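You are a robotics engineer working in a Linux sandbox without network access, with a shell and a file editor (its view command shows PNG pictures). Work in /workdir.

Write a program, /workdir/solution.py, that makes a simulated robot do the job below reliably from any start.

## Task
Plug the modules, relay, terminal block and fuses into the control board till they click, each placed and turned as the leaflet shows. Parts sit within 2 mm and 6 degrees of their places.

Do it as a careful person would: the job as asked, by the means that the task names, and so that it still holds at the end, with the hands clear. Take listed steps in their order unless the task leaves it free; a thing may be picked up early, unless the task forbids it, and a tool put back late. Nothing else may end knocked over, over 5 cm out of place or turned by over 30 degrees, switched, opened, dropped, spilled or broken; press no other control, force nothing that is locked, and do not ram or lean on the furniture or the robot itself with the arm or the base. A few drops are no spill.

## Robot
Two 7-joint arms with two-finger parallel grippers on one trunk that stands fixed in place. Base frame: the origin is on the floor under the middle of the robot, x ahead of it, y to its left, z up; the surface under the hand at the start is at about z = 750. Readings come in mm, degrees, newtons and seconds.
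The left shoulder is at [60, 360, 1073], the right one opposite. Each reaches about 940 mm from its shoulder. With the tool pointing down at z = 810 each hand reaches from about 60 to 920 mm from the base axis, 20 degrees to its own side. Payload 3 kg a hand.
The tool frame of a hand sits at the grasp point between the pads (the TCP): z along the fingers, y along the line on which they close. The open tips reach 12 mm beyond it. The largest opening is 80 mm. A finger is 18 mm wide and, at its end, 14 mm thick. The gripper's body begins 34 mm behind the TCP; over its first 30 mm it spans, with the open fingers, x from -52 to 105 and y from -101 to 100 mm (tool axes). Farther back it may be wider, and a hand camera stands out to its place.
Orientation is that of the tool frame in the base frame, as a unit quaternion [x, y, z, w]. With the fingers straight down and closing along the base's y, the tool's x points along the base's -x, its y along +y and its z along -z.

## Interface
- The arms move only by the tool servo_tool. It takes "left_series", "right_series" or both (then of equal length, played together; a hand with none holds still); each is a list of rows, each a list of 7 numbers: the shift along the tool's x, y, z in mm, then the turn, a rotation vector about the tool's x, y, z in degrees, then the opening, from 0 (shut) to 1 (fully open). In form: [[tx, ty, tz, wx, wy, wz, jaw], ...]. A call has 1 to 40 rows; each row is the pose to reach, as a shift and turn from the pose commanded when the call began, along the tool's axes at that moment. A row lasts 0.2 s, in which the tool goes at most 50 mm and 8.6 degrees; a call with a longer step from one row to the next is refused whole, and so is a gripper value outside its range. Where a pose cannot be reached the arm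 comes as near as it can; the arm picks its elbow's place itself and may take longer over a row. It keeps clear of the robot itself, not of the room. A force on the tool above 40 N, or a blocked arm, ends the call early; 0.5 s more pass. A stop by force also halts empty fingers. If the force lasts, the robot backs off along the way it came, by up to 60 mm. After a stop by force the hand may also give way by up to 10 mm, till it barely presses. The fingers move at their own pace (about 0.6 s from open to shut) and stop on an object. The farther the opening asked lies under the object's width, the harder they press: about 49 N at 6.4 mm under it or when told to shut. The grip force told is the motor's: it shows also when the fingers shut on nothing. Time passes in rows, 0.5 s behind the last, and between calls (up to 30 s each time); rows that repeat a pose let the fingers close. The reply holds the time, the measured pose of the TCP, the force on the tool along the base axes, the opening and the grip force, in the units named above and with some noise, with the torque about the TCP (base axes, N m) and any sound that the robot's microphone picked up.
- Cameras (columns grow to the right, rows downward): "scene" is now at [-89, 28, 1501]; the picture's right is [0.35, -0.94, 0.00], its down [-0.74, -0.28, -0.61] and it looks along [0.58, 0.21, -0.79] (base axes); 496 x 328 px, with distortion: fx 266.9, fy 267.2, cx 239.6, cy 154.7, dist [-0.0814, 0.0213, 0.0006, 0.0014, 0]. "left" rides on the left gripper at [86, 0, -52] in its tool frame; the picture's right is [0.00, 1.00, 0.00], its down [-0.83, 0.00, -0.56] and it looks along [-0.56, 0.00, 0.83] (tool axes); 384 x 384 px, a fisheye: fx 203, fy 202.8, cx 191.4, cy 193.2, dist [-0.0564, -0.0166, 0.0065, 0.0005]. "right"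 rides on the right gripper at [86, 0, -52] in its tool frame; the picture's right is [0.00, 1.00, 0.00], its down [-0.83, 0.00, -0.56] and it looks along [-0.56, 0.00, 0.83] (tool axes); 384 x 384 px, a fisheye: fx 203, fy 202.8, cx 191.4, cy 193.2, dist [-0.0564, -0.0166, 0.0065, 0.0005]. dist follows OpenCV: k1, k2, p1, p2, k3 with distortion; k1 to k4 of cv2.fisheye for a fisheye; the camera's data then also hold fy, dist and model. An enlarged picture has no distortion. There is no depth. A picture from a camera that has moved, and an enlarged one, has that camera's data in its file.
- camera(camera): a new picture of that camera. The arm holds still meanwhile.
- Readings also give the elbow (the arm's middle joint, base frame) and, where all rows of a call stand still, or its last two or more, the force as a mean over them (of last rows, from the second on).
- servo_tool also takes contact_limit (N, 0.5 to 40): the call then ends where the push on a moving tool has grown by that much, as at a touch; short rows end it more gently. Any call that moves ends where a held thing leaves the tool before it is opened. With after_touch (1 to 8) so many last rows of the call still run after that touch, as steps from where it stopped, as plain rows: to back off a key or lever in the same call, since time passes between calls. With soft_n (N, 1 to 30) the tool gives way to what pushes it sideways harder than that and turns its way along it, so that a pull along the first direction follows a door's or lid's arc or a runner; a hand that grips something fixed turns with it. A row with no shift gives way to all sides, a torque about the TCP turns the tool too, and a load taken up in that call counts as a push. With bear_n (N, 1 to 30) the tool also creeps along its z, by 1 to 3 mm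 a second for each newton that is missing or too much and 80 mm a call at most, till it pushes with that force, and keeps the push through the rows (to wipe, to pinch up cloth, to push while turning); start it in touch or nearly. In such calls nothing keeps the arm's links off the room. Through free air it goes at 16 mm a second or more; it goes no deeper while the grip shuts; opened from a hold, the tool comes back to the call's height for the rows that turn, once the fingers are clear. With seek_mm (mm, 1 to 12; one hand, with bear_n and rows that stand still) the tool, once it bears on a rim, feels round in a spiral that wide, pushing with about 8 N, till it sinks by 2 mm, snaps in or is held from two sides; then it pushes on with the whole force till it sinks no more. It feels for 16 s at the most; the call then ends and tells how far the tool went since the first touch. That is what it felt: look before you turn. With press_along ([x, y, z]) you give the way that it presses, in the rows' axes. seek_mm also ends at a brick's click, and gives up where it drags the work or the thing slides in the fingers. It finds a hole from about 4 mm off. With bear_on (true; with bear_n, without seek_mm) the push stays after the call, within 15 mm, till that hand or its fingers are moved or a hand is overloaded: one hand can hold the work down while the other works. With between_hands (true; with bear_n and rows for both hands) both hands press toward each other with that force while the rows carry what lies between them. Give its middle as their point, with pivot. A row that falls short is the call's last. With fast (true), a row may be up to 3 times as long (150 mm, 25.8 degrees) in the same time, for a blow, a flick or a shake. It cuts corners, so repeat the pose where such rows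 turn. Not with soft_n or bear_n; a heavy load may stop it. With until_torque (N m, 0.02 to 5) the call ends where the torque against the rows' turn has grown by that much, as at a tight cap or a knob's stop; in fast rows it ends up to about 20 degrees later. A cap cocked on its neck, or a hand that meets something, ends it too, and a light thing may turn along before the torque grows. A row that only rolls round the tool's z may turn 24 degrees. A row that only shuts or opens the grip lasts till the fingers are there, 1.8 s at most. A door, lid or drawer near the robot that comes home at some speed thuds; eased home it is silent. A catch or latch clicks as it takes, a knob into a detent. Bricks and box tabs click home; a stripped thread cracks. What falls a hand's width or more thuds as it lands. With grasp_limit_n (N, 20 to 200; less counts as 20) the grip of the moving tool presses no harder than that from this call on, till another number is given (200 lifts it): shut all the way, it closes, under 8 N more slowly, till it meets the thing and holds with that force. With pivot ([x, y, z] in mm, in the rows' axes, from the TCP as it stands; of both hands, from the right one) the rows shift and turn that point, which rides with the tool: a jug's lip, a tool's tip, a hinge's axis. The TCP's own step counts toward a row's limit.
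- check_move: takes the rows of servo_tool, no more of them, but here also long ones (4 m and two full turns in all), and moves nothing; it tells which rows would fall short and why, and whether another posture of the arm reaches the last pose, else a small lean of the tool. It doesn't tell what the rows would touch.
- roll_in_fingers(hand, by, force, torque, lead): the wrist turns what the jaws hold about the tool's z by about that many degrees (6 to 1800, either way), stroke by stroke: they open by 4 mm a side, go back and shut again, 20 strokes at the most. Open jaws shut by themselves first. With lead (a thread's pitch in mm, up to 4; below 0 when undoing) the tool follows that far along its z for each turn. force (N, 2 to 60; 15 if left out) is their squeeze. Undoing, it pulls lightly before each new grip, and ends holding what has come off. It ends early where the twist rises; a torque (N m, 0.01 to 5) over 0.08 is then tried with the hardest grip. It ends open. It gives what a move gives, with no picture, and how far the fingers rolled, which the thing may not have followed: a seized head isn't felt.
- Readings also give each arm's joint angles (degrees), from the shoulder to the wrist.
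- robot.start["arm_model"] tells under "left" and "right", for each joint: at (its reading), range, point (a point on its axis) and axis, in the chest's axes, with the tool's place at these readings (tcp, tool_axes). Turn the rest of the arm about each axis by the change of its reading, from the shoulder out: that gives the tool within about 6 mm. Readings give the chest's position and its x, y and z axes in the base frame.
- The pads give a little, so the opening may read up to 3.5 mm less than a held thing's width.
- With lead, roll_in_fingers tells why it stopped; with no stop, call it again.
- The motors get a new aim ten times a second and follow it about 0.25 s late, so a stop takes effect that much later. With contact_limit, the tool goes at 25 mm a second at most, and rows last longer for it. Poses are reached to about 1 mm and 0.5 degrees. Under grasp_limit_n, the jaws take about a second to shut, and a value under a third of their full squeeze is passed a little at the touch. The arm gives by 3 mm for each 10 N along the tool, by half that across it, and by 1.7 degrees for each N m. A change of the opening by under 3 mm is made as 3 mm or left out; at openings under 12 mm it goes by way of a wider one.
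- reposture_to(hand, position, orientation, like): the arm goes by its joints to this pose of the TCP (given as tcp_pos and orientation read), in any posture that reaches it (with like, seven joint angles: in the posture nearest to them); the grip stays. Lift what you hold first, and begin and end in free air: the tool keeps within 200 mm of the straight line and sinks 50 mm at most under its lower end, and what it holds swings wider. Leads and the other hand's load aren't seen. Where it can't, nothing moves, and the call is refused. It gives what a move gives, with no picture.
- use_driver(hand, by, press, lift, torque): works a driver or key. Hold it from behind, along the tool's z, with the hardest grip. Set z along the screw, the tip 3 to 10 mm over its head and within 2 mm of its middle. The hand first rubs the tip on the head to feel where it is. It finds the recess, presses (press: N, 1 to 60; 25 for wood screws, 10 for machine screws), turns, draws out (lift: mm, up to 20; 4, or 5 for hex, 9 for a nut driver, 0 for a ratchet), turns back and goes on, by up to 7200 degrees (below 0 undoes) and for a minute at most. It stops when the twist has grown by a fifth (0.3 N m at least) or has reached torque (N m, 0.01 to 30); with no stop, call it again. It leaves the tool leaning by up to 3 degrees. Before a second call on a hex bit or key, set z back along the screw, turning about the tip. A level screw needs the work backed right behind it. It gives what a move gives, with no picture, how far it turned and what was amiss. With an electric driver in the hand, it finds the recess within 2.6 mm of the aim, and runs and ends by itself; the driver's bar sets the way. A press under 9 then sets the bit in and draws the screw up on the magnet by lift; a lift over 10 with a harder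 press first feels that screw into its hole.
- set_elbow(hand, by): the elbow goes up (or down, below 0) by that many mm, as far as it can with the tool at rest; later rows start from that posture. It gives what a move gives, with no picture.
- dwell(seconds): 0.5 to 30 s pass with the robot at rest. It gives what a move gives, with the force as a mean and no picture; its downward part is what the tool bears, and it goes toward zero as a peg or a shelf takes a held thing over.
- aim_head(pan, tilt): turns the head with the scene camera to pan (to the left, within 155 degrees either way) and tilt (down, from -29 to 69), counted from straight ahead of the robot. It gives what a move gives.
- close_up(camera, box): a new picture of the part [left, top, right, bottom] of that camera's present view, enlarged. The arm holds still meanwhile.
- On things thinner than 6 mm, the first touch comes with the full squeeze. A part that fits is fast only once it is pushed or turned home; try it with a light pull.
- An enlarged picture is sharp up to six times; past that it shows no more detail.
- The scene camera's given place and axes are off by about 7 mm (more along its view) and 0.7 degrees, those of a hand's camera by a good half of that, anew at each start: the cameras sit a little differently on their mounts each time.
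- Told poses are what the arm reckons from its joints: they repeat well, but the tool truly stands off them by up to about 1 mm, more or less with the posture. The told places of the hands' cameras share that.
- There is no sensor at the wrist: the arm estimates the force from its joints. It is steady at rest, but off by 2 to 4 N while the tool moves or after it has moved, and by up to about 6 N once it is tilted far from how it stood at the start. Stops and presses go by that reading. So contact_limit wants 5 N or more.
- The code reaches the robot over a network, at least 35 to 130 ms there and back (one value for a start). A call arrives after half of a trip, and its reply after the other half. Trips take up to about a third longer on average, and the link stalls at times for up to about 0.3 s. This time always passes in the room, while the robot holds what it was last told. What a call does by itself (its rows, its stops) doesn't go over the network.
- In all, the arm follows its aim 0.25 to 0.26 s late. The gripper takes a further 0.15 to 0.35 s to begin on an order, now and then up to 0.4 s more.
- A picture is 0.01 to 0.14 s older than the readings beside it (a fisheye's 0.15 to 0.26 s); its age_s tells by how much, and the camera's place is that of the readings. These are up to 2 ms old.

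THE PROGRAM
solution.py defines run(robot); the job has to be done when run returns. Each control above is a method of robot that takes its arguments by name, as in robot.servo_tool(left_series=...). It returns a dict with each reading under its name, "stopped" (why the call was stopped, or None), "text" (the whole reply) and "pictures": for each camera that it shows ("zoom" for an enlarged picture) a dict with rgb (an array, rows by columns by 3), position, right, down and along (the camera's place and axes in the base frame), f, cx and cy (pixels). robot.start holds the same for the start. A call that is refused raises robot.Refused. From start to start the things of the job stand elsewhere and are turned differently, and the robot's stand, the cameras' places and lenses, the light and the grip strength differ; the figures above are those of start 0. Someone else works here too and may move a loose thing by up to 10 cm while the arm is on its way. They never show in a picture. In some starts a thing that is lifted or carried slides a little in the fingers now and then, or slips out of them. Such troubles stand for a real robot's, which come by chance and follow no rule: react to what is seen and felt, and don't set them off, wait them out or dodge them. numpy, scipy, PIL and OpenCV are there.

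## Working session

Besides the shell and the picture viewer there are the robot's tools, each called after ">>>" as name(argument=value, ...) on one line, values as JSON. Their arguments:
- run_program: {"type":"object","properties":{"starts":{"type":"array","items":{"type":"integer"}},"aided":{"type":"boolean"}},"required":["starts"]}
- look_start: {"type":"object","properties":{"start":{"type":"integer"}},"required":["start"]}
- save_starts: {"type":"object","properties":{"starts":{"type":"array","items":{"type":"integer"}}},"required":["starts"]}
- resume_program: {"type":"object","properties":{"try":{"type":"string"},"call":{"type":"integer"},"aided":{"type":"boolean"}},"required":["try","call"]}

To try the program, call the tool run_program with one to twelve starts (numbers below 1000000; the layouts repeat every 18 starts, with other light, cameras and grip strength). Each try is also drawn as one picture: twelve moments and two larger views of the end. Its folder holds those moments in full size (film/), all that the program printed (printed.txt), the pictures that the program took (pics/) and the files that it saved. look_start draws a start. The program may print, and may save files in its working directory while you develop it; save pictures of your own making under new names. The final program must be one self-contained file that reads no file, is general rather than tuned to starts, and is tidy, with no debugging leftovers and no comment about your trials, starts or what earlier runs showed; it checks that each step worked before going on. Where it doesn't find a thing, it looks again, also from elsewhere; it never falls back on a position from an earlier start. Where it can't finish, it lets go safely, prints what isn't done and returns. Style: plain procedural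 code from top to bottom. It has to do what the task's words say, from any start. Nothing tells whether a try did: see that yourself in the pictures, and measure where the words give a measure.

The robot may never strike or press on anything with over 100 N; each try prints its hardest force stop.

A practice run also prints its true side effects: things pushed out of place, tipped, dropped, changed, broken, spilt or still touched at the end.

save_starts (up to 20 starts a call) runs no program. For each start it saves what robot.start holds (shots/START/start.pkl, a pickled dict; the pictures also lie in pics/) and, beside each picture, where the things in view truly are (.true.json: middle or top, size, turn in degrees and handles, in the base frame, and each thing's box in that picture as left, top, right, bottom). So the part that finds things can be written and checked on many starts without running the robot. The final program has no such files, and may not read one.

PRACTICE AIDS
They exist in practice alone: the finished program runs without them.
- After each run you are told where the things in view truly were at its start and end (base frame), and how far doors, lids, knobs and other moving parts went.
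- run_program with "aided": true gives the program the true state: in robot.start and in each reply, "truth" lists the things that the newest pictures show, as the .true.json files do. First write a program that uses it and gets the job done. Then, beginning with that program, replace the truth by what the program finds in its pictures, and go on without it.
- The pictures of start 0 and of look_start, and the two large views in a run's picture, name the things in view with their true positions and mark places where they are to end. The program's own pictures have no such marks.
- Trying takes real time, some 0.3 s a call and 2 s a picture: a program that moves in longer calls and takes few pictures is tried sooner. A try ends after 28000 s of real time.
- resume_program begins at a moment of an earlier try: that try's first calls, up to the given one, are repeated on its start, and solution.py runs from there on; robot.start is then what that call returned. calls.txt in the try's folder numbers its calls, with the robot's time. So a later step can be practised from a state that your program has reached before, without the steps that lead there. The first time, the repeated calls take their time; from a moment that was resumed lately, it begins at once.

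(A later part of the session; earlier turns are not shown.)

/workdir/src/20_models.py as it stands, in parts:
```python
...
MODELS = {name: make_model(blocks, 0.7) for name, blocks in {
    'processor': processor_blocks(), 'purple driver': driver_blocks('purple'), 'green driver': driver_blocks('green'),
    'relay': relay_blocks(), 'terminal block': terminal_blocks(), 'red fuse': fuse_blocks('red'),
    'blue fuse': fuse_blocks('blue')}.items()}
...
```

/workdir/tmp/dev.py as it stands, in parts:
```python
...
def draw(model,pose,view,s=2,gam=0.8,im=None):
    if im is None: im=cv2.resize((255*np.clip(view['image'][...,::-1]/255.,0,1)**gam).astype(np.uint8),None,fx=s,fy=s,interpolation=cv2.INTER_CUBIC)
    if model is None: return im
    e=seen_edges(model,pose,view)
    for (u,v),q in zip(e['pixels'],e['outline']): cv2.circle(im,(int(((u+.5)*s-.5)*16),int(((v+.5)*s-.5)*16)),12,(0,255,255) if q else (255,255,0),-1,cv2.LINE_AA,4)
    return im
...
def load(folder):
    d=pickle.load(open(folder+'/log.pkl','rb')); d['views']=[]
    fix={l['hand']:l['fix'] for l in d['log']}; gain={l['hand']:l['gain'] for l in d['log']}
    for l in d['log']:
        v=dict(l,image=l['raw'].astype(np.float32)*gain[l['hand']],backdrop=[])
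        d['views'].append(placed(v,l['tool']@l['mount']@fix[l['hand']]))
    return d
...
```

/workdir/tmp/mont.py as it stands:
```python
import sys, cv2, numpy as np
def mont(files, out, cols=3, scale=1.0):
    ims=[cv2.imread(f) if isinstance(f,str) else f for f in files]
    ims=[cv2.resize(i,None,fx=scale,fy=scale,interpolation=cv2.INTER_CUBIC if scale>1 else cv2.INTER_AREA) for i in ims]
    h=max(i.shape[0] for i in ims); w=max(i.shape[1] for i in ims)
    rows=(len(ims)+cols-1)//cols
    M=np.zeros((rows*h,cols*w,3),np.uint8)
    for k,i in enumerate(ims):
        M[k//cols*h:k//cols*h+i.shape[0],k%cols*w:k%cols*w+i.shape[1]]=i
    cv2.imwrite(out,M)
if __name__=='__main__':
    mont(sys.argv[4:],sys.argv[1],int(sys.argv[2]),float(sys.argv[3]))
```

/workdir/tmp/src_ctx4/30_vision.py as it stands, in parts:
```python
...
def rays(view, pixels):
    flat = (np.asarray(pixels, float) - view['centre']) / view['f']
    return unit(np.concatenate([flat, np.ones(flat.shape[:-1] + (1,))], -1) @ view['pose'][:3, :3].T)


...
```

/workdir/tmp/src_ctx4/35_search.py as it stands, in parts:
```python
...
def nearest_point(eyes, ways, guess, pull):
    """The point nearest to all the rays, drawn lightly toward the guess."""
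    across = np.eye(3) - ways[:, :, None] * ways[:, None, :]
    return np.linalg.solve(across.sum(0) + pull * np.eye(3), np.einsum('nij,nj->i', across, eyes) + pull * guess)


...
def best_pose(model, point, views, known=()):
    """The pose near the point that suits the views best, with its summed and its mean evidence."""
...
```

```bash
cd /workdir && cat src/60_grips.py
```

```text
# For each kind of part: how far up it the giving pads reach, how far down it the taking tips reach, and the headings
# at which those may take it.
HOLDS = {'processor': (4.0, 0.7, (0, 180)), 'driver': (5.5, 7.5, (90, -90, 0, 180)),
         'relay': (6.0, 8.0, (0, 180, 90, -90)), 'block': (4.5, 6.5, (90, -90, 0, 180)), 'fuse': (4.8, 7.3, (0, 180))}
HOVER, NEAR = 70, 26


def holds(part):
    return HOLDS[part['name'].split()[-1]]


def backed(pose, mm):
    return pose @ frame(shift=(0, 0, -mm))


def raised(pose, mm):
    return frame(shift=(0, 0, mm)) @ pose


def heights(part):
    return carry(part['pose'], part['model']['points'])[:, 2]


def rested(part):
    """The part set exactly on the mat, unless it lies on something higher."""
    height = heights(part).min() - site['mat'][2, 3]
    return dict(part, pose=raised(part['pose'], -height)) if height < 2.5 else part


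def tip_height(pose, opening):
    return carry(pose, [(x, y * (opening / 2 + 14), 12) for x in (-9, 9) for y in (-1, 1)])[:, 2].min()


def grip_at(part, pose, use, spare):
    """The tool's pose in the part's frame, moved sideways onto the middle of what lies between the pads."""
    points = carry(inverse(pose) @ part['pose'], part['model']['points'])
    ys = points[(np.abs(points[:, 0]) < 10) & (points[:, 2] < 12.3), 1]
    return dict(at=inverse(part['pose']) @ pose @ frame(shift=(0, (ys.max() + ys.min()) / 2, 0)), use=use,
                width=np.ptp(ys), opening=max(np.ptp(ys) + 2 * spare, 13))


def off_the_floor(part, pose, opening):
    return raised(pose, max(0, heights(part).min() + 0.5 - tip_height(pose, opening)))


def top_grips(part, room):
    """The grips from which the left hand can plug the part in."""
    _, tip, headings = holds(part)
    grips = [grip_at(part, part['pose'] @ downward(heading, (0, 0, tip + 12)), 'plug', 5) for heading in headings]
    grips = [grip for grip in grips if plugging(seat_for(part), grip['at'], grip['width'], room) is not None]
    return grips + [dict(grip, opening=grip['opening'] - 4) for grip in grips if grip['opening'] > 17]


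def side_grips(part):
    """The grips on the foot of a part that lies on its side, which leave its top free for the other hand."""
    k = np.abs(part['pose'][2, :2]).argmax()
    up, half = np.eye(3)[k] * np.sign(part['pose'][2, k]), part['model']['high'][:, k].max()
    thick = half > 4
    corner = posed([-EZ, np.cross(up, EZ), -up], up * (4 - half + 2.5 * thick) + holds(part)[0] * EZ)
    for rise, lean, spare in itertools.product((0, 3.5, 7) if thick else [0], (10, 20) if thick else [0], (5, 2.5)):
        pose = part['pose'] @ frame(shift=up * rise) @ corner @ frame((0, -lean, 0)) @ frame(shift=(9, 0, -8))
        grip = grip_at(part, pose, 'give', spare)
        yield grip_at(part, off_the_floor(part, part['pose'] @ grip['at'], grip['opening']), 'give', spare)


def loose_grips(part):
    """Any grips that will do for moving the part, the surest first."""
    model, axes = part['model'], part['pose'][:3, :3]
    low, high = np.maximum(model['low'].min(0), (-99, -99, 0)), model['high'].max(0)
    body = carry(part['pose'], low + (high - low) * (np.indices((6, 6, 6)).reshape(3, -1).T + 0.5) / 6)
    level = axes[:, np.abs(axes[2]).argmin()]
    headings = np.degrees(np.arctan2(level[1], level[0])) + np.arange(0, 360, 10)
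    upturned, scored = axes[2, 2] < -0.7, []
    for heading, tilt, lean in itertools.product(headings, (0, -15, 15), (0, -13, -25, -33, 15, 30, 43)):
        turn = downward(heading, body.mean(0)) @ frame((tilt, 0, 0)) @ frame((0, lean, 0))
        askew = np.degrees(np.arccos(np.minimum(np.abs(turn[:3, 1] @ axes), 1)))
        for along, rise in itertools.product((0, -5, 5), (0, 1.5, 5, 10)) if askew.min() < 46 else []:
            pose = raised(off_the_floor(part, turn @ frame(shift=(along, 0, -3)), 30), rise)
            local = carry(inverse(pose), body)
            bite = ((np.abs(local[:, 0]) < 9) & (local[:, 2] < 12)).mean()
            if bite > 0.25:
                awkward = (askew + (0, 0, 25)).min() + abs(lean + 20 * upturned) / 4 + abs(tilt) / 2
                scored.append((awkward - 40 * bite, pose))
    for _, pose in sorted(scored, key=lambda item: item[0]):
        yield from (grip_at(part, pose, 'move', spare) for spare in (5, 2.5))


def rooms_for(part):
    """For each hand, all that it has to keep clear of with the other arm parked."""
    return {hand: np.vstack([standing(part), widened(limb(OTHER[hand], hands[OTHER[hand]]['parked']), 15)])
            for hand in hands}


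def plugging(seat, at, width, room):
    """The left arm's posture over the socket from which it can plug the part in and let go, or None."""
    return posture_through('left', [raised(seat @ at, mm) for mm in (45, 20, 0)], width + 6, room)


def reaching(hand, part, grip, room):
    """The plan by which the hand can come into the grip, or None. Where there is room it starts a little aside,
    which gives its camera a second line of sight."""
    pose, plan = rested(part)['pose'] @ grip['at'], None
    for aside in (0, 20, 40):
        way = [pose @ frame(shift=(-aside * share, 0, -mm))
               for mm, share in ((HOVER, 1), (48, 0.5), (NEAR, 0), (12, 0), (0, 0))]
        posture = posture_through(hand, way, grip['opening'], room)
        if posture is None:
            break
        plan = dict(grip, hand=hand, pose=part['pose'] @ grip['at'], start=way[0], posture=posture)
    return plan


def direct_ways(part, rooms):
    """The hands and grips that lead on to the socket without putting the part down."""
    upright = part['pose'][2, 2]
    if upright > 0.85:
        yield from (('left', grip) for grip in top_grips(part, rooms['left']))
    elif abs(upright) < 0.7:
        yield from (('right', grip) for grip in side_grips(rested(part)))


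def moving_ways(part):
    for grip in loose_grips(rested(part)):
        yield from ((hand, grip) for hand in ('right', 'left'))


def first_plan(part, ways, rooms, like=None):
    """The plan for the first of the ways that has room, or None. With like, only ways much like that plan count."""
    for hand, grip in ways:
        if like is None or ((hand, grip['use']) == (like['hand'], like['use'])
                            and close(part['pose'] @ grip['at'], like['pose'], 15, 15)):
            plan = reaching(hand, part, grip, widened(rooms[hand], -1.5 if like else 0))
            if plan is not None:
                return plan
    return None


def plan_pick(part, like=None):
    rooms = rooms_for(part)
    return first_plan(part, itertools.chain(direct_ways(part, rooms), moving_ways(part)), rooms, like)


def plan_move(part, like=None):
    return first_plan(part, moving_ways(part), rooms_for(part), like)


def plan_taking(part, grips, giver, like=None):
    """The left hand's plan for taking the part out of the right one, whose links are given, or None."""
    room = np.vstack([standing(), arm_solids('right', *giver), widened(hand_solids(giver[2], gap('right')), -2.5)])
    return first_plan(part, [('left', grip) for grip in grips], {'left': room}, like)


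def plan_offering(part, held):
    """The right arm's posture in which it offers the part, low over the mat, or None."""
    rooms = rooms_for(part)
    grips = top_grips(part, rooms['left'])
    places = itertools.product((80, 110), (-110, -60), (100, 150, 50, 200, 0))
    for (z, y, x), swing, lean in itertools.product(places, (0, -25, 25), (45, 55)):
        pose = frame((0, 0, swing), carry(site['mat'], (x, y, z))) @ downward(90, lean=(lean, 0, 0))
        posture = posture_through('right', [pose, backed(pose, 60)], 34, rooms['right'])
        if posture is not None and plan_taking(dict(part, pose=pose @ held), grips, links_at('right', posture)):
            return posture
    return None


def elbow_room(place, room):
    """How far the nearest thing on the table is from a place on it, up to 60 mm."""
    return clearance(rod(place + 5 * EZ, place + 20 * EZ, 30)[None], room[1:]) + 30


def free_places(part, room):
    """The places on the mat with room for the part, those that suit both arms first."""
    places = floor_grid(site['mat'], np.arange(-200, 241, 20.0), np.arange(-145, 100, 15.0)).reshape(-1, 3)
    left, right = (np.linalg.norm((places - hands[hand]['shoulder'])[:, :2], axis=1) for hand in ('left', 'right'))
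    cost = np.linalg.norm(places - carry(site['mat'], (130, -115, 0)), axis=1)
    cost += 2 * np.maximum(right - 720, 0) + 3 * np.maximum(370 - left, 0) * (part['pose'][2, 2] > 0.7)
    spare = np.array([elbow_room(place, room) for place in places]) - part['model']['radius']
    cost += 4 * np.maximum(20 - spare, 0)
    return [places[k] for k in cost.argsort() if spare[k] > 6][:25]


def plan_setting_down(hand, part, held):
    """A place from which the part can be picked up properly: the posture over it and the tool's pose there, or None.
    A part that stands on its head is laid down tipped, so that it settles on its side."""
    rooms = rooms_for(part)
    tips = (65, 50) if part['pose'][2, 2] < -0.7 else (0,)
    turns = (0, 45, -45, 90, -90, 135, -135, 180)
    for fussy, tip, place, turn in itertools.product((True, False), tips, free_places(part, rooms[hand]), turns):
        laid = dict(part, pose=frame((0, 0, turn)) @ part['pose'] @ inverse(held) @ frame((0, tip, 0)) @ held)
        laid['pose'][:3, 3] += place - (*middle_of(laid)[:2], heights(laid).min())
        if fussy and not first_plan(laid, itertools.islice(direct_ways(laid, rooms), 2), rooms):
            continue
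        pose = laid['pose'] @ inverse(held)
        posture = posture_through(hand, [raised(pose, mm) for mm in (45, 20, 4)], gap(hand) + 10, rooms[hand])
        if posture is not None:
            return posture, pose
    return None


def open_ways(part):
    """The level shifts by which the part can slide without meeting anything, those that end in the open first."""
    room, scored = standing(part), []
    for length, heading in itertools.product((25, 45), range(0, 360, 15)):
        shift = carry(frame((0, 0, heading)), length * EX)
        spare = [clearance(solids(frame(shift=share * shift + 3 * EZ) @ part['pose'], *bounds(part['model']), 0), room[1:])
                 for share in np.linspace(0, 1, 6)]
        end = np.r_[(middle_of(part) + shift)[:2], site['mat'][2, 3]]
        inward = -max(carry(inverse(border), end)[1] for border in site['borders'])
        if min(spare) > min(spare[0], 0) - 1 and inward > 25:
            scored.append((min(elbow_room(end, room), 35) + min(inward, 90) / 2 + spare[-1] / 10, shift))
    return [shift for _, shift in sorted(scored, key=lambda item: -item[0])[:6]]


def dragging_ways(part, rooms):
    """The hands and poses in which shut fingertips can bear on the part's top and draw it into the open."""
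    top = np.r_[middle_of(part)[:2], heights(part).max()]
    ways = itertools.product(open_ways(part), (0, -15, 15, -30, 30), (0, 5), range(0, 360, 15), hands)
    for shift, lean, ahead, heading, hand in ways:
        pose = downward(heading, top + ahead * unit(shift)) @ frame((0, lean, 0))
        pose = pose @ frame(shift=(9 * np.sign(lean), 0, -12))
        drawn = [frame(shift=share * shift) @ pose for share in (0, 0.5, 1)]
        if posture_through(hand, drawn, 0, rooms[hand]) is not None:
            yield hand, dict(at=inverse(part['pose']) @ pose, use='drag', opening=0, shift=shift)


def plan_drag(part, like=None):
    rooms = rooms_for(part)
    return first_plan(part, dragging_ways(rested(part), rooms), rooms, like)


def in_the_way(part):
    """Whether the part lies on the board, or where the parts plugged in would leave no way to grip it."""
    beyond = (np.abs(carry(inverse(site['board']), middle_of(part))[:2]) - (85, 55)).max()
    if beyond < 0 or beyond > 50:
        return beyond < 0
    filled = [solids(seat_of(step), *bounds(MODELS[STEPS[step][0]]), 3) for step in range(len(STEPS))]
    return not first_plan(part, moving_ways(part), {hand: np.vstack([room, *filled])
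                                                    for hand, room in rooms_for(part).items()})
```

```bash
cd /workdir && cat src/70_work.py src/90_run.py; cat tmp/dev.py tmp/t_log.py tmp/t_say.py tmp/v1.py tmp/s.py tmp/build.sh
```

```text
def say(*words):
    pass


def view_part(hand, part):
    """An enlarged view of the part, with the things round it marked as known."""
    near = [other for other in site['loose'] + site['plugged']
            if other is not part and np.linalg.norm(middle_of(other) - middle_of(part)) < 90]
    return dressed(look(hand, middle_of(part), part['model']['radius'] + 10), fixtures() + bodies(near))


def locate(part, views):
    """Sets the part's pose by the views; tells whether they show it at all."""
    pose, _, mean = best_pose(part['model'], middle_of(part), views, [part['pose']])
    if 'fuse' in part['name'] and pose[:3, 0] @ part['pose'][:3, 0] < 0:
        pose = pose @ frame((0, 0, 180))
    say('locate', len(views), apart(pose, part['pose']), round(mean, 2), 'low %.1f tilt %.0f' % (heights(dict(part, pose=pose)).min() - site['mat'][2, 3], np.degrees(np.arccos(pose[2, 2]))))
    if mean > CREDIBLE:
        part['pose'] = pose
    return mean > CREDIBLE


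def holding(plan):
    """Whether the fingers stand as far apart as the plan's grip should make them."""
    width = gap(plan['hand'])
    return width > 2 and (plan['use'] == 'move' or abs(width + 1.2 - plan['width']) < 3)


def gripped(part, plan):
    """The part's pose in the frame of the tool, whose pads have squared and centred it."""
    planned = inverse(plan['at'])
    return nudged(planned, apart(inverse(tool(plan['hand'])) @ part['pose'], planned) * (1, 0, 1, 0, 1, 0))


def back_off(hand, mm):
    glide(hand, backed(tool(hand), mm))


def feel_to(hand, pose):
    """Goes slowly to the pose or to a touch; it tries twice, as the felt force may jump in free air."""
    return any(glide(hand, pose, contact_limit=limit) for limit in (7, 9))


def clear_away(hand):
    """Parks the hand, first drawing it back if it is down among things."""
    for _ in range(3):
        if park(hand):
            return True
        glide(hand, raised(backed(tool(hand), 25), 15), contact_limit=15)
    return False


def approach(part, planner, alone=True):
    """Brings a hand close to the part, looking and planning anew on the way; gives the plan, or None."""
    plan = planner(part)
    for _ in range(4):
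        if plan is None:
            say('no plan')
            return None
        hand = plan['hand']
        say('plan', hand, plan['use'], lean_and_heading(hand, plan['pose']), round(plan.get('width', 0), 1), 'aside %.0f' % (inverse(plan['pose']) @ plan['start'])[0, 3], carry(inverse(site['mat']), middle_of(part)))
        if (alone and not clear_away(OTHER[hand])) or not travel(hand, plan['posture']):
            say('no way')
            clear_away(hand)
            return None
        set_jaw(hand, plan['opening'])
        views = [view_part(hand, part)]
        if not locate(part, views):
            return None
        plan = planner(part, plan) or planner(part)
        if plan is None or plan['hand'] != hand or not close(plan['start'], tool(hand), 30, 18):
            continue
        hands[hand]['jaw'] = plan['opening']
        feel_to(hand, backed(plan['pose'], NEAR))
        found = locate(part, views + [view_part(hand, part)])
        plan = planner(part, plan) if found else None
        if plan is not None and close(backed(plan['pose'], NEAR), tool(hand), 10, 12):
            return plan
        back_off(hand, HOVER - NEAR)
        plan = planner(part) if found else None
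    return None


def close_on(part, plan):
    """Slides the open fingers round the part, down to the floor if it is low, and shuts them. Draws back and tells
    so if they do not hold it."""
    hand, pose = plan['hand'], plan['pose']
    low = plan['use'] != 'plug' and tip_height(pose, plan['opening']) < heights(part).min() + 1
    if abs(hands[hand]['jaw'] - plan['opening']) > 1.5:
        set_jaw(hand, plan['opening'])
    glide(hand, backed(pose, 20), contact_limit=12)
    feel_to(hand, backed(pose, -2.5 * low))
    say('down', apart(tool(hand), pose), 'low' * bool(low), live['now']['stopped'] and 'stop')
    if close(tool(hand), pose, 4, 3):
        set_jaw(hand, 0)
        say('gap', gap(hand), round(plan['width'], 1))
        if holding(plan):
            return True
        set_jaw(hand, plan['opening'])
    back_off(hand, 50)
    return False


def set_down(hand, part, held):
    """Lays the part, turned as its pose has it, on a free place of the mat and lets go; tells whether it got there."""
    plan = plan_setting_down(hand, part, held) if gap(hand) > 2 else None
    if plan is not None and travel(hand, plan[0]):
        glide(hand, raised(plan[1], 14))
    if gap(hand) > 2:
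        feel_to(hand, raised(tool(hand), site['mat'][2, 3] - 4 - heights(dict(part, pose=tool(hand) @ held)).min()))
    carried = gap(hand) > 2
    if carried:
        site['loose'].append(dict(part, pose=tool(hand) @ held))
    say('set down' if carried else 'LOST', carry(inverse(site['mat']), tool(hand)[:3, 3]), gap(hand), plan is None and 'unplanned')
    set_jaw(hand, gap(hand) + 12)
    back_off(hand, 50)
    return carried


def hand_over(part, held):
    """Passes the part from the right hand to the left; gives the left's plan and the part's pose in it, or None."""
    if not travel('right', plan_offering(part, held)):
        say('not offered')
        return None
    offered = tool('right') @ held
    grips, part = top_grips(part, standing()), dict(part, pose=offered)

    def planner(part, like=None):
        # The two arms' reckonings differ a little, so the giver is taken to stand where the part is seen.
        giver = frame(shift=np.clip(apart(part['pose'], offered)[:3], -3, 3)) @ tool('right')
        return plan_taking(part, grips, (*links_at('right', joints('right'))[:2], giver), like)

    for _ in range(2):
        plan = approach(part, planner, alone=False) if gap('right') > 2 else None
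        if plan is not None and close_on(part, plan):
            say('offered off', apart(part['pose'], offered))
            set_jaw('right', gap('right') + 12)
            back_off('right', 60)
            clear_away('right')
            return plan, gripped(part, plan)
    clear_away('left')
    return None


def in_hand(part, held):
    """Where the left hand's camera shows the part to be between the pads, in which it may have slid."""
    model = part['model']
    view = look('left', carry(tool('left') @ held, model['middle']), model['radius'] + 8)
    pose, axes = view['tool'] @ held, np.kron(np.eye(2), view['tool'][:3, :3])
    loose, tight = (axes @ np.diag(doubts) ** 2 @ axes.T
                    for doubts in ((3, 0.3, 3, 0.5, 5, 0.5), (0.25, 0.1, 0.25, 0.2, 0.8, 0.2)))
    rough = align(model, pose, [view], (3, 2.5, 2, 1.5, 1.2, 1), doubt=loose)[0]
    pose, agreed, _ = align(model, rough, [view], (0.8, 0.6, 0.4, 0.3), True, tight, pose)
    say('held', apart(inverse(view['tool']) @ pose, held), round(agreed, 2))
    return inverse(view['tool']) @ pose


def push_home(part, seat, held):
    """Feels the pins into their holes and presses the part home; tells whether it clicked."""
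    pins, still = -part['model']['low'][:, 2].min(), [[0.0] * 7] * 3
    live['clicked'] = False
    glide('left', raised(tool('left'), -5), contact_limit=5)
    say('touch', apart(tool('left') @ held, seat))
    for harder in (False, True):
        act('servo_tool', left_series=still, bear_n=30, seek_mm=1.5)
        off = apart(tool('left') @ held, seat)
        say('seek', off, live['clicked'], (live['now']['stopped'] or '')[29:60], live['now'].get('the left tool went since the first touch'))
        if live['clicked'] or off[2] > pins - 1.5 or np.linalg.norm(off[:2]) > 2.2 or gap('left') < 2:
            break
        if harder:
            depths = np.linspace(1, 13, 13)
            act('servo_tool', left_series=rows_for('left', [raised(tool('left'), -mm) for mm in depths]), contact_limit=38)
            say('harder', apart(tool('left') @ held, seat), live['clicked'], live['now']['left_wrist_force'], live['now']['stopped'])
    return live['clicked']


def plug_in(part, held, plan):
    """Plugs the held part into its socket, lets go and draws back; tells whether it clicked."""
    model, board = part['model'], site['board']
    socket, pins = inverse(board) @ seat_for(part), -model['low'][:, 2].min()
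    if not travel('left', plugging(board @ socket, inverse(held), plan['width'], widened(standing(), -1.5))):
        say('no way to socket')
        return False
    for offset in ((0, 0), (0, 0), (1.3, 0), (-1.3, 0), (0, 1), (0, -1)):
        glide('left', raised(board @ socket, pins + 10) @ inverse(held))
        if not holding(plan):
            break
        held = in_hand(part, held)
        view = look('left', (board @ socket)[:3, 3], 45)
        view = dressed(view, bodies(site['plugged']) + [(model, view['tool'] @ held)])
        seen, agreed = fit_fixture(BOARD, board, [view], 3)
        say('board', apart(seen @ socket, board @ socket), round(agreed, 2))
        board = seen if agreed > 0.6 else board
        if plugging(board @ socket, inverse(held), plan['width'], widened(standing(), -2.5)) is None:
            say('badly held')
            break
        for height in (pins + 5, pins + 2):
            glide('left', raised(board @ socket, height) @ inverse(held) @ frame(shift=(*offset, 0)))
        if push_home(part, board @ socket, held):
            hands['left']['jaw'] = gap('left') + 8
            act('servo_tool', left_series=rows_for('left', [raised(tool('left'), -1)] * 4))
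            glide('left', raised(tool('left'), 35))
            say('end', apart(settled(model, board @ socket, [view_part('left', dict(part, pose=board @ socket))]), board @ socket))
            glide('left', raised(tool('left'), 25))
            site['plugged'].append(dict(part, pose=site['board'] @ socket))
            return True
        glide('left', raised(tool('left'), 12))
    glide('left', raised(tool('left'), 30))
    return False


def advance(part, planner):
    """Takes the part one stage on: into its socket if it is gripped for that, else to a better place. Tells whether
    its place is known afterwards."""
    plan = approach(part, planner)
    if plan is None or not close_on(part, plan):
        return False
    held = gripped(part, plan)
    site['loose'] = [other for other in site['loose'] if other is not part]
    back_off(plan['hand'], 50)
    taken = hand_over(part, held) if plan['use'] == 'give' and holding(plan) else None
    if taken:
        (plan, held), part = taken, dict(part, pose=seat_for(part))
    return (plan['use'] == 'plug' and holding(plan) and plug_in(part, held, plan)) or set_down(plan['hand'], part, held)


def drag(part):
    """Draws a part that cannot be gripped where it lies into the open, under the shut fingertips."""
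    plan = approach(part, plan_drag)
    if plan is not None:
        hand = plan['hand']
        feel_to(hand, backed(plan['pose'], -5))
        say('drag', apart(tool(hand), plan['pose']), plan['shift'])
        drawn = [frame(shift=share * plan['shift']) @ tool(hand) for share in np.linspace(0, 1, 12)]
        act('servo_tool', **{hand + '_series': rows_for(hand, drawn)}, bear_n=5)
        say('dragged', apart(tool(hand), plan['pose']), live['now']['stopped'])
        back_off(hand, 60)


def work_on(name):
    """Does the next thing toward plugging in a part of that name; tells whether all places are still known."""
    parts = [part for part in site['loose'] if part['name'] == name]
    parts.sort(key=lambda part: np.linalg.norm(middle_of(part) - hands['right']['shoulder']))
    if not parts:
        say('not seen')
        return False
    for other in site['loose']:
        if other is not parts[0] and not other.get('checked'):
            other['checked'] = True
            if in_the_way(other) and plan_move(other):
                say('in the way', other['name'])
                return advance(other, plan_move)
    for part in parts:
        if plan_pick(part):
            return advance(part, plan_pick)
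    for other in site['loose']:
        if other is not parts[0] and np.linalg.norm(middle_of(other) - middle_of(parts[0])) < 50 and plan_move(other):
            say('neighbour', other['name'])
            return advance(other, plan_move)
    drag(parts[0])
    return False
def run(robot):
    set_up(robot)
    find_board()
    if not get_bearings():
        print('Could not get my bearings.')
        return
    stations = [station(-70, -45, 180), station(120, -45, 180)]
    survey(stations)
    for done, (name, *_) in enumerate(STEPS):
        for _ in range(10):
            live['tag'] = '%d %s' % (done, name)
            say('=====', name, round(live['now']['clock']))
            if not work_on(name):
                clear_away('right')
                survey(stations)
            if len(site['plugged']) > done:
                break
        else:
            print('Not plugged in:', ', '.join(step[0] for step in STEPS[done:]))
            break
    clear_away('right')
    clear_away('left')
import glob,pickle,sys,os
os.environ['OMP_NUM_THREADS']='1';os.environ['OPENBLAS_NUM_THREADS']='1'
sys.path.insert(0,'/workdir/tmp')
for _f in sorted(glob.glob('/workdir/src/[0-9]*.py')): exec(compile(open(_f).read(),_f,'exec'))
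from mont import mont
np.set_printoptions(precision=2,suppress=True,linewidth=170)
def oldview(l,he=np.zeros(6),wb=(1,1,1)):
    p=l['pic']; cam=np.eye(4); cam[:3,:3]=Rotation.from_matrix(np.c_[p['right'],p['down'],p['along']]).as_matrix(); cam[:3,3]=p['position']
    tool=np.eye(4); tool[:3,:3]=l['pose'][1]; tool[:3,3]=l['pose'][0]
    v=dict(image=p['rgb'].astype(np.float32)*np.array(wb,np.float32),f=p['f'],centre=np.array([p['cx'],p['cy']]),screens=[(tool,*hand_boxes(l.get('gap',80),3))],told=cam,tool=tool,backdrop=[])
    return placed(v,cam@frame(he[3:],he[:3]))
def draw(model,pose,view,s=2,gam=0.8,im=None):
    if im is None: im=cv2.resize((255*np.clip(view['image'][...,::-1]/255.,0,1)**gam).astype(np.uint8),None,fx=s,fy=s,interpolation=cv2.INTER_CUBIC)
    if model is None: return im
    e=seen_edges(model,pose,view)
    for (u,v),q in zip(e['pixels'],e['outline']): cv2.circle(im,(int(((u+.5)*s-.5)*16),int(((v+.5)*s-.5)*16)),12,(0,255,255) if q else (255,255,0),-1,cv2.LINE_AA,4)
    return im
def fit_dims(blocks,p,free,items,spacing,reaches,sharp=True,prior=1.0,verbose=True):
    """items: list of [pose, [views]]; each item's pose is free"""
    p=dict(p); p0=dict(p)
    for reach in reaches:
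        m=make_model(blocks(p),spacing); D=[]
        for k in free:
            d=None
            for e in (1e-4,-1e-4):
                m2=make_model(blocks(dict(p,**{k:p[k]+e})),spacing)
                if m2['points'].shape==m['points'].shape: d=(m2['points']-m['points'])/e; break
            D.append(d if d is not None else np.zeros_like(m['points']))
        D=np.array(D); A=[];b=[];W=[]
        for n,(pose,views) in enumerate(items):
            for v in views:
                e,off,w,r=edge_offsets(m,pose,v,reach,sharp)
                J=np.zeros((len(off),len(free)+6*len(items))); J[:,len(free)+6*n:len(free)+6*n+6]=e['slope']
                J[:,:len(free)]=np.einsum('knj,nj->nk',D[:,e['pick']]@pose[:3,:3].T,e['slope'][:,:3])
                A.append(J/r);b.append(off/r);W.append(w)
        A=np.concatenate(A);b=np.concatenate(b);W=np.concatenate(W); x=np.zeros(A.shape[1])
        lam=np.r_[np.full(len(free),1/prior**2),np.full(6*len(items),1/25)]
        x0=np.r_[[p0[k]-p[k] for k in free],np.zeros(6*len(items))]
        for width in(1,.6,.4,.3,.25):
            t=W/(1+((b-A@x)/width)**2)**2
            x=np.linalg.solve(A.T*t@A+np.diag(lam),A.T@(t*b)+lam*x0)
        for k,d in zip(free,x): p[k]+=d
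        for n,it in enumerate(items): it[0]=nudged(it[0],x[len(free)+6*n:len(free)+6*n+6])
        if verbose: print(reach,'agree %.2f'%((W>.2)&(abs(b-A@x)<.5)).mean(),end='; ')
    print({k:round(float(v),2) for k,v in p.items()})
    return p

def load(folder):
    d=pickle.load(open(folder+'/log.pkl','rb')); d['views']=[]
    fix={l['hand']:l['fix'] for l in d['log']}; gain={l['hand']:l['gain'] for l in d['log']}
    for l in d['log']:
        v=dict(l,image=l['raw'].astype(np.float32)*gain[l['hand']],backdrop=[])
        d['views'].append(placed(v,l['tool']@l['mount']@fix[l['hand']]))
    return d
def tagged(d,start): return [v for v in d['views'] if (v['tag'] or '').startswith(start)]

def data(s): return load('/workdir/runs/%s_start%d'%('014' if s<9 else '015',s))
NAMES={'processor':'processor module','purple driver':'purple driver module','green driver':'green driver module','relay':'orange relay','terminal block':'terminal block','red fuse':'red blade fuse','blue fuse':'blue blade fuse'}
SHORT={v:k for k,v in NAMES.items()}
import pickle, time
LOG, TXT = [], []
_view_of, _act = view_of, act
def view_of(hand, picture):
    v = _view_of(hand, picture)
    if picture is not hands[hand]['lens'] or not LOG:
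        LOG.append(dict({k: v[k] for k in ('f', 'centre', 'tool', 'screens', 'dist') if k in v}, hand=hand, tag=live.get('tag'), raw=picture['rgb'], gain=hands[hand]['gain'],
                        mount=hands[hand]['mount'], fix=hands[hand]['fix'], gap=gap(hand), clock=live['now']['clock']))
    return v
def act(control, **kw):
    r = _act(control, **kw); TXT.append((live.get('tag'), control, {k: v for k, v in kw.items() if 'series' not in k}, r['text'])); return r
def save(**extra):
    keep = {k: ([{a: b for a, b in p.items() if a != 'model'} for p in v] if k in ('loose', 'plugged') else v) for k, v in site.items()}
    pickle.dump(dict(log=LOG, txt=TXT, site=keep, **extra), open('log.pkl', 'wb'))
np.set_printoptions(precision=2, suppress=True, linewidth=170)
SAID=[]
def say(*words):
    SAID.append(' '.join(np.array2string(w,precision=1,suppress_small=True,separator=',').replace(' ','') if isinstance(w,np.ndarray) else str(w) for w in words))
_run=run
def run(robot):
    live['tag']='first'; t=time.process_time()
    try: _run(robot)
    finally:
        open('said.txt','w').write('\n'.join(SAID)+'\n'); save()
    print('plugged',len(site['plugged']),'cpu',round(time.process_time()-t))
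exec(open('/workdir/tmp/dev.py').read())
d=load(sys.argv[1]); V=d['views']
if len(sys.argv)==2:
    last=None
    for i,v in enumerate(V):
        if v['tag']!=last: print('\n',v['tag'],end=': '); last=v['tag']
        if 'dist' not in v and v['gap']<70: print('%d%s%.0f'%(i,v['hand'][0],v['gap']),end=' ')
else:
    ims=[]
    for i in map(int,sys.argv[2:]):
        im=draw(None,None,V[i],1); cv2.putText(im,str(i),(5,20),0,.6,(0,255,255)); ims.append(im)
    mont(ims,'/workdir/tmp/a.png',4)
import sys,re
# s.py RUN [pattern] [from step] [to step]
pat=re.compile(sys.argv[2] if len(sys.argv)>2 else '.')
step=None;out=[]
for l in open('/workdir/runs/%s/said.txt'%sys.argv[1]):
    l=l.rstrip()
    if l.startswith('====='): step=l; 
    if len(sys.argv)>3 and not re.search(sys.argv[3],step or ''): continue
    if l.startswith('=====') or pat.search(l):
        l=re.sub(r'stopped in row \d+ \(\w+ hand\): ','',l); l=l.replace('it sank and bears again, or is','sank').replace('the force on the tool passed it','FORCE').replace(' False','').replace(' None','').replace('.,',',').replace('.]',']').replace('-0,','0,')
        print(l[:125])
#!/bin/bash
# usage: build.sh [extra files appended]
cd /workdir
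python3 - "$@" <<'P'
import glob,sys
parts=[open(f).read().strip('\n') for f in sorted(glob.glob('src/[0-9]*.py'))+sys.argv[1:]]
open('solution.py','w').write('\n\n\n'.join(parts)+'\n')
P
python3 -m py_compile solution.py && wc -l solution.py
```

```bash
cd /workdir && python3 tmp/v1.py runs/022_start7 98 99 100 101 104 107 108 && cp tmp/a.png tmp/a1.png && python3 tmp/s.py 022_start7 '.' 'terminal' | head -50
```

```text
===== terminal block 681
plan left move [13.6,-26.7,0,-152.9] 25.8 aside -40 [204.1,84.7,6.5]
locate 1 [1.3,1.1,-0.7,2.7,-2.1,1.2] 2.43 low -1.3 tilt 92
locate 2 [-0.1,0,0.6,0.7,0.2,-0] 2.27 low -0.9 tilt 92
down [0.5,0,1.2,0,0,0] low stop
gap 20.3 25.8
set down [124.1,-101,15.6] 20.3
===== terminal block 711
plan right give [-8.2,0.3,0,273.1] 21.0 aside -40 [119.8,-100,5.9]
locate 1 [1.4,-0.7,-1.4,-1.3,-3.5,-20.3] 2.45 low -2.7 tilt 91
plan right give [-9.5,0,0,252.5] 21.0 aside -40 [120.4,-99.5,4.5]
locate 1 [-0.1,0.2,-0.3,-5.7,4.1,-1.3] 2.46 low -2.3 tilt 84
locate 2 [0.3,1.4,2.5,8.1,-2.1,-0.3] 2.24 low -0.3 tilt 93
down [-0.1,-0.5,0.5,0.2,0,0.1] low
gap 19.9 21.0
plan left plug [-55,-0.1,0,-89.7] 21.0 aside -40 [89.2,-110.2,79.5]
locate 1 [0.9,-2.8,2.4,-14.2,0.3,-1] 2.04 low 74.3 tilt 69
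no plan
no plan
set down [112.5,-97.3,13.8] 19.9
===== terminal block 760
plan right give [-7.3,2.5,0,251.6] 21.0 aside -40 [120.1,-99.8,6.8]
locate 1 [0,-1.5,-2.3,-7.3,2.4,-0.1] 2.41 low -2.0 tilt 85
locate 2 [0.4,0.8,1.7,7.4,-2.5,-0.1] 2.26 low -0.8 tilt 92
down [0.3,-0.3,0.9,0.4,-0.2,0.1] low
gap 19.9 21.0
plan left plug [-55,0.2,0,-90.2] 21.0 aside -40 [88.7,-109.8,79]
locate 1 [0.7,-0.7,-1.2,-12.2,1.4,-3.6] 2.18 low 69.9 tilt 67
no plan
no plan
set down [111.8,-96.9,17.7] 19.9
===== terminal block 798
plan right give [-7.4,2.4,0,251.9] 21.0 aside -40 [119.8,-99.4,10.1]
locate 1 [0.2,0,-4.9,-0.7,0.4,-0.1] 2.41 low -1.6 tilt 91
locate 2 [0.5,1,1.8,1.2,-0.8,0.2] 2.15 low -0.0 tilt 93
down [0.9,-0.1,-0.1,0.1,0.2,-0.2] low
gap 19.9 21.0
plan left plug [-55.2,0.1,0,-90.2] 21.0 aside -40 [88.9,-110.2,79.9]
locate 1 [1.4,-1.4,1.2,-4.4,-0.5,1.1] 1.97 low 72.7 tilt 60
locate 2 [-0.3,-0.7,1.6,-9.8,0.3,-0.9] 1.53 low 75.1 tilt 69
no plan
no plan
set down [111,-97.3,15.6] 19.9
===== terminal block 842
plan right give [-7.1,2.1,0,252.2] 21.0 aside -40 [119.3,-99.9,8.7]
locate 1 [0.2,-0.2,-3.4,-0.8,0.5,0] 2.45 low -1.6 tilt 92
locate 2 [0.3,0.6,1.2,0.6,-0.5,0.2] 2.34 low -0.6 tilt 92
down [0.5,-0.2,0.7,0.3,0.2,0.4] low
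gap 19.9 21.0
plan left plug [-54.9,0.2,0,-90] 21.0 aside -40 [88.7,-110.4,79.2]
```

View /workdir/tmp/a1.png

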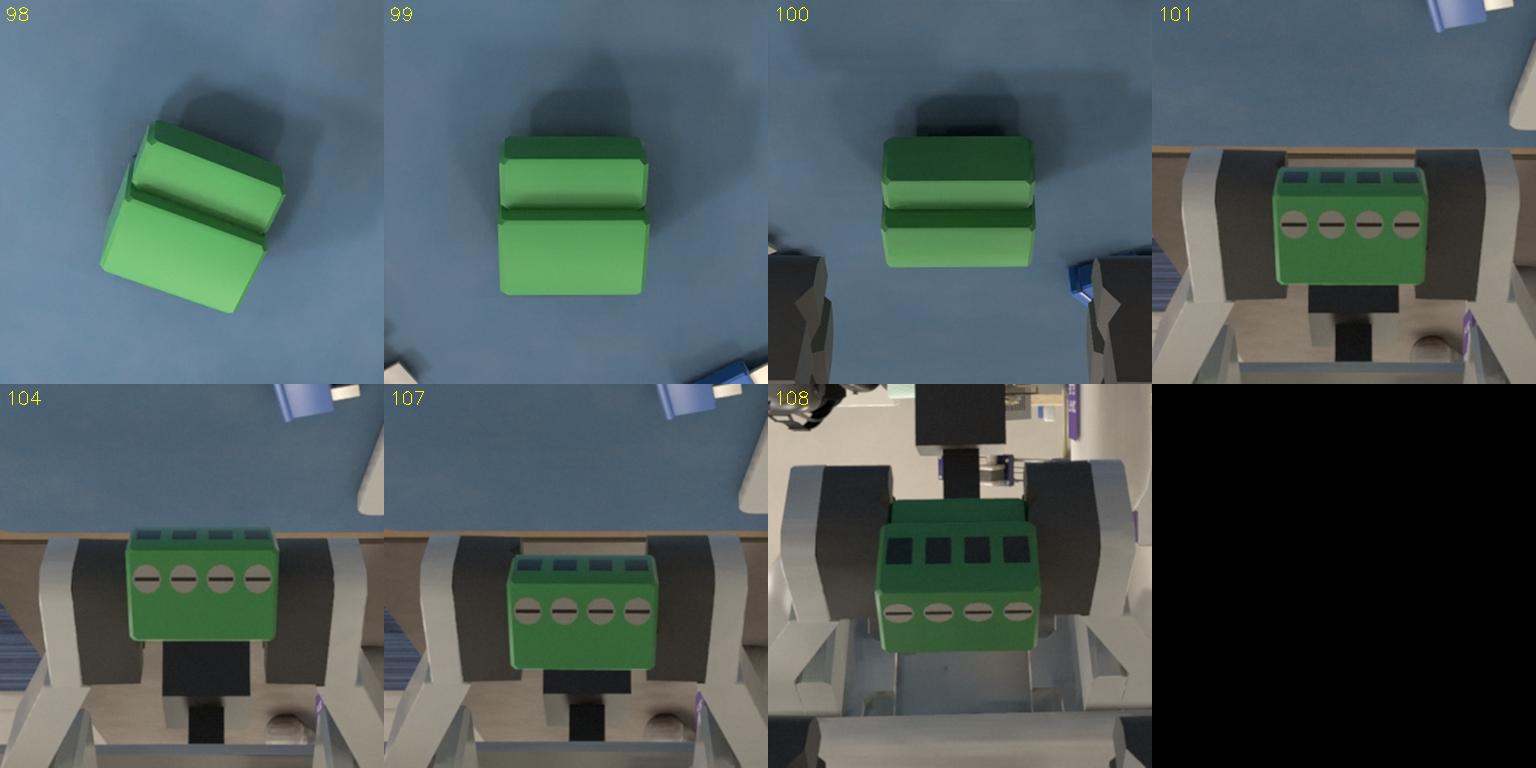

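```bash
cd /workdir && cat > tmp/f1.py <<'E'
exec(open('/workdir/tmp/dev.py').read())
d=load('runs/022_start7'); V=d['views']; m=MODELS['terminal block']
ims=[]
for idx in ([99,100],[107,108]):
    vs=[dict(V[i]) for i in idx]
    ways=np.array([rays(v,np.array([192,192.])) for v in vs]); eyes=np.array([v['pose'][:3,3] for v in vs])
    pt=nearest_point(eyes,ways,eyes[0]+150*ways[0],1e-4)
    pose,tot,mean=best_pose(m,pt,vs)
    print(pose[:3,3],np.degrees(np.arccos(pose[2,2])),tot,mean)
    for v in vs:
        ims.append(draw(m,pose,v,3)[200:950,200:950])
mont(ims,'tmp/a.png',2)
E
python3 tmp/f1.py
```

```text
[498.79 163.81 758.47] 92.54257665457966 942.7835960013235 2.2634005223497873
[488.81 187.08 834.78] 92.27506490278364 439.067938168444 1.3800392727952837
```

View /workdir/tmp/a.png

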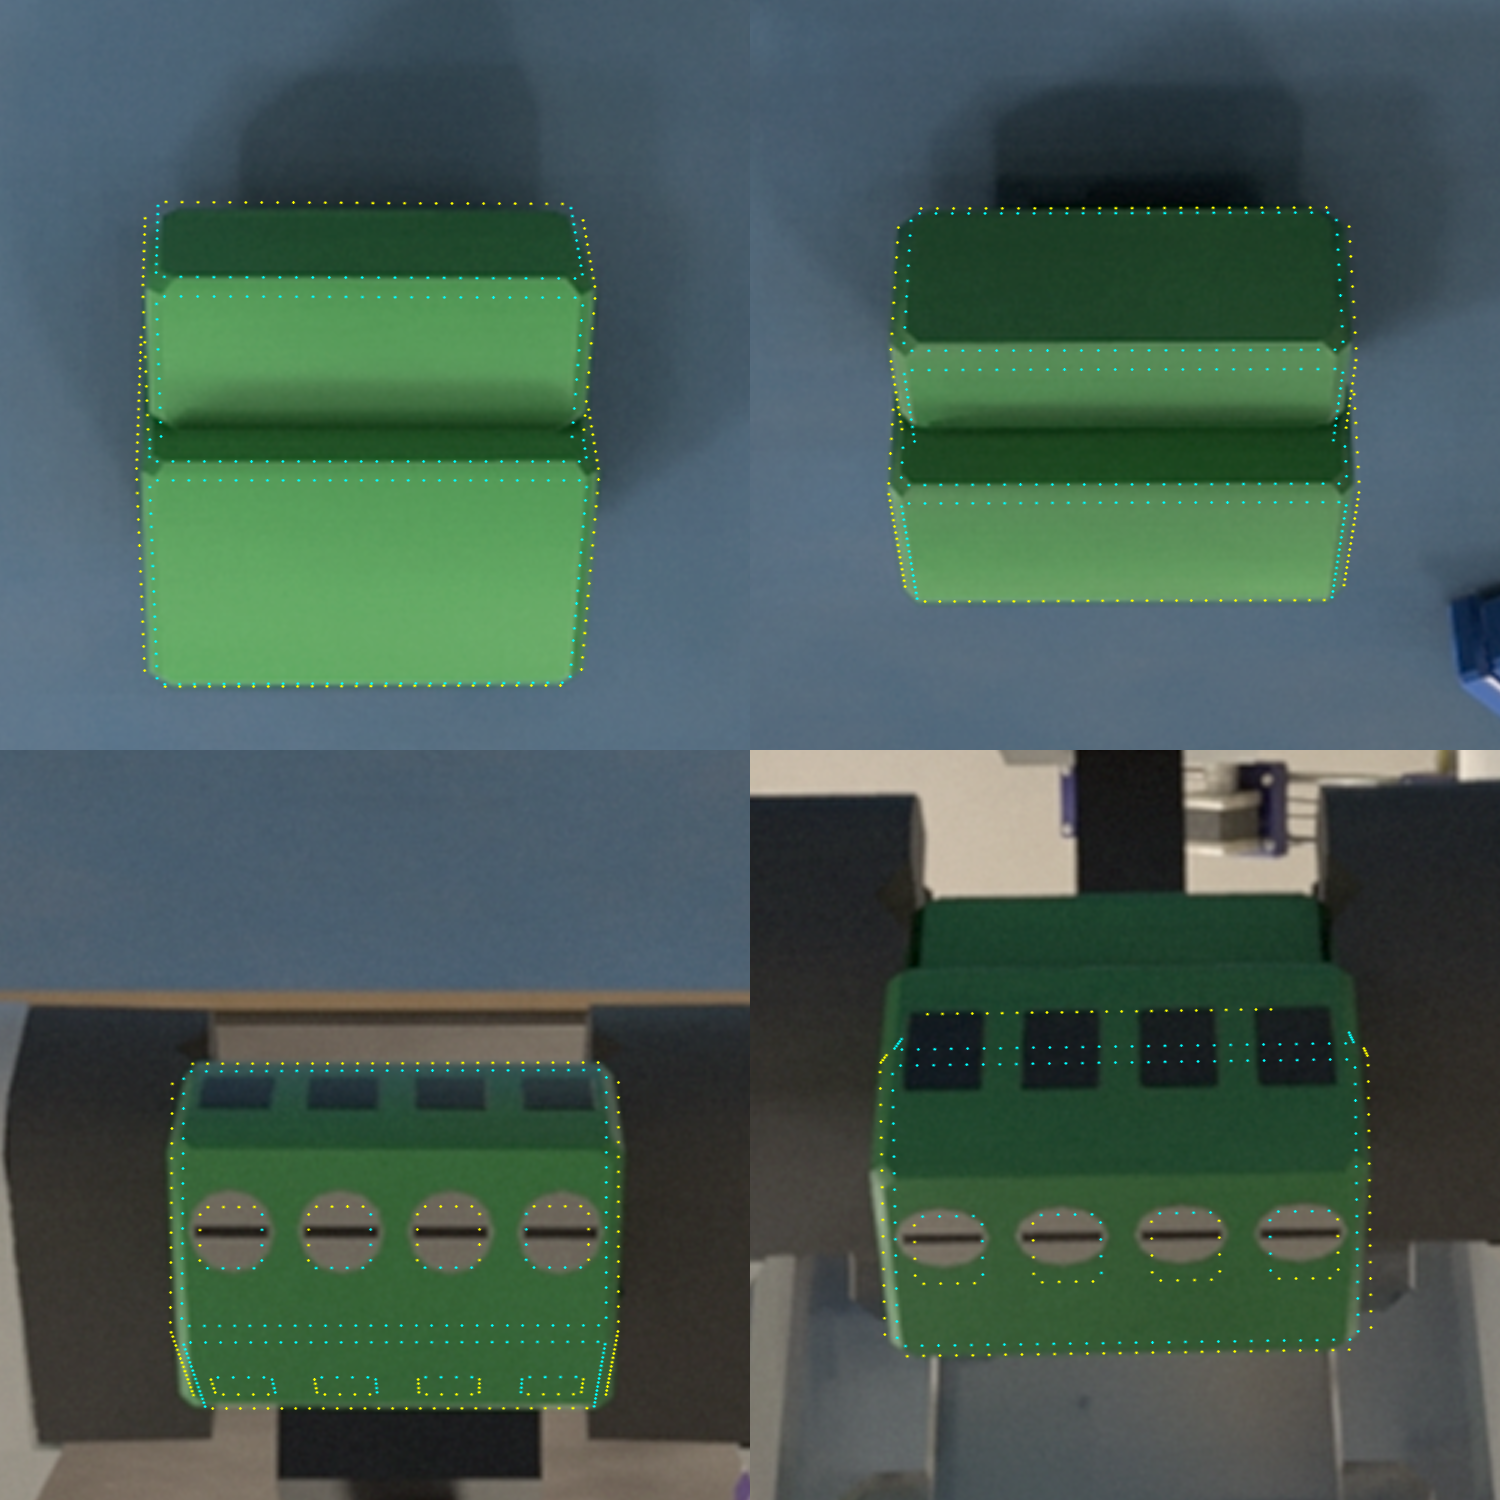

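```bash
cd /workdir && for s in 1 7 11 12; do echo; echo "## $s"; python3 tmp/v1.py runs/022_start$s | cut -c1-700; done
```

```text
## 1

 first: 
 0 processor: 42l28 43l28 44l17 45l17 46l17 47l17 48l17 49l17 50l17 51l17 52l17 53l17 54l17 55l17 56l29 57l29 58l17 59l17 60l25 
 1 purple driver: 61r31 62r31 63l21 64l21 65l10 66l10 67l18 
 2 purple driver: 68l30 69l30 70r32 71r32 72l20 73l20 74l10 75l10 76l18 
 3 purple driver: 77l30 78l30 79r32 80r32 81l22 82l22 83l10 84l10 85l18 
 4 green driver: 86l30 87l30 88r32 89r32 90l20 91l20 92l10 93l10 94l18 
 5 relay: 95r28 96r28 97l25 98l25 99l14 100l14 101l22 
 6 terminal block: 102l32 103l32 104r30 105r30 106l32 107l32 108l20 109l20 110l28 
 7 red fuse: 111l28 112l28 113r28 114r28 115l15 116l15 117l4 118l4 119l4 120l4 121l4 122l4 123l4 124l4 125l4 126l4 127l4 128l4 129l16 130r29 131r29 132l16 133l16 134l4 135l4 136l4 137l4 138l4 139l4 140l4 141l4 142l12 

## 7

 first: 
 0 processor: 38l31 39l31 40l27 41l27 42l17 43l17 44l25 
 1 purple driver: 45l30 46l30 47r30 48r30 49l21 50l21 51l10 52l10 53l10 54l10 55l10 56l10 57l10 58l10 59l18 
 2 purple driver: 60l30 61l30 62r32 63r32 64l21 65l21 66l10 67l10 68l18 
 3 purple driver: 69l27 70l32 71r32 72r32 73l21 74l21 75l10 76l10 77l18 
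 4 green driver: 78r32 79r32 80l21 81l21 82l10 83l10 84l18 
 5 relay: 85r29 86r29 87l25 88l25 89r30 90r30 91l25 92l25 93l14 94l14 95l22 
 6 terminal block: 96l35 97l35 98r30 99r30 100r30 101l32 102r32 103r32 104l32 105r32 106r32 107l32 108l32 109r32 110r32 111l32 112l32 113r32 114r32 115l32 116r32 117r32 118l32 119r32 120r32 121l32 122l32 123r32 124r32 125l32 126l32 127r32 128r32 129l32 130l32 133l12 134l12 135l12 136l12 137l12 138l12 139l12 140l12 141l12 142l12 

## 11

 first: 
 0 processor: 40l28 41l28 42l17 43l17 44l17 45l17 46l17 47l17 48l25 
 1 purple driver: 49r30 50r30 51r32 52r32 53l21 54l21 55l10 56l10 57l10 58l10 59l10 60l10 61l18 
 2 purple driver: 62l33 63l33 64r32 65r32 66l21 67l21 68l10 69l10 70l10 71l10 72l10 73l10 74l10 75l10 76l10 77l10 78l10 79l10 80l22 81l22 82l22 83l22 84l10 85l10 86l10 87l10 88l10 89l10 90l10 91l10 92l18 
 3 purple driver: 93l34 94l34 95r32 96r32 97l21 98l21 99l10 100l10 101l18 
 4 green driver: 102r32 103r35 104r31 105r31 106l21 107l21 108l10 109l10 110l18 
 5 relay: 111r29 112r29 113r30 114r30 115l25 116l25 117l14 118l14 119l22 
 6 terminal block: 120r30 121r30 122l31 123r32 124r32 125l31 126r32 127r32 128l31 129r32 130r32 131l31 132r32 133r32 134l31 135r32 136r32 137l31 140l31 141l31 142l31 143l31 144l31 145l31 146l31 147l31 148l31 149l31 150l31 151l31 152l31 153l31 154r31 155r31 156l31 157r32 158r32 159r32 160r32 161r32 162l31 163r32 164r32 165l31 

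## 12

 first: 
 0 processor: 40l28 41l28 44l28 45l28 46l28 47l28 48l28 49l28 50l28 51l28 52l28 53l28 54l28 55l28 56l28 57l28 58l28 59l28 60l28 61l28 62l28 63l28 64l28 65l28 66l28 67l28 68l28 69l28 70l28 71l28 72l28 73l28 74r56 75r56 76l28 77l28 78l17 79l17 80l25 
 1 purple driver: 81r30 82r30 83l21 84l21 85l21 86l21 87l10 88l10 89l18 
 2 purple driver: 90l34 91l34 92r32 93r32 94r32 95l21 96l21 97l10 98l10 99l18 
 3 purple driver: 100l32 101l29 102r32 103r32 104l21 105l21 106l10 107l10 108l10 109l10 110l10 111l10 112l10 113l10 114l10 115l10 116l10 117l10 118l22 119r26 120r26 121l22 122l22 123l10 124l10 125l18 
 4 green driver: 126r30 127r30 128l21 129l21 130l10 131l10 132l18 
 5 relay: 133r24 134r29 135l25 136l25 137l25 138l25 139l14 140l14 141l23 
 6 terminal block: 142r26 143r26 146l23 147l23 148l23 149l23 150l23 151l23 152l23 153l23 154l23 155l23 156r26 157r26 160l23 161l23 162l23 163l23 164l23 165l23 166l23 167l23 168l23 169l23 170r26 171r26 172l32 173r32 174r32 175l32 176l32 177l20 178l20 179l28 
 7 red fuse: 180r28 181r28 182r28 183r29 
```

```bash
cd /workdir && python3 tmp/v1.py runs/022_start1 104 105 106 107 108 109 110 113 114 115 116 117 132 133 134 142
```

```text
(no output)
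```

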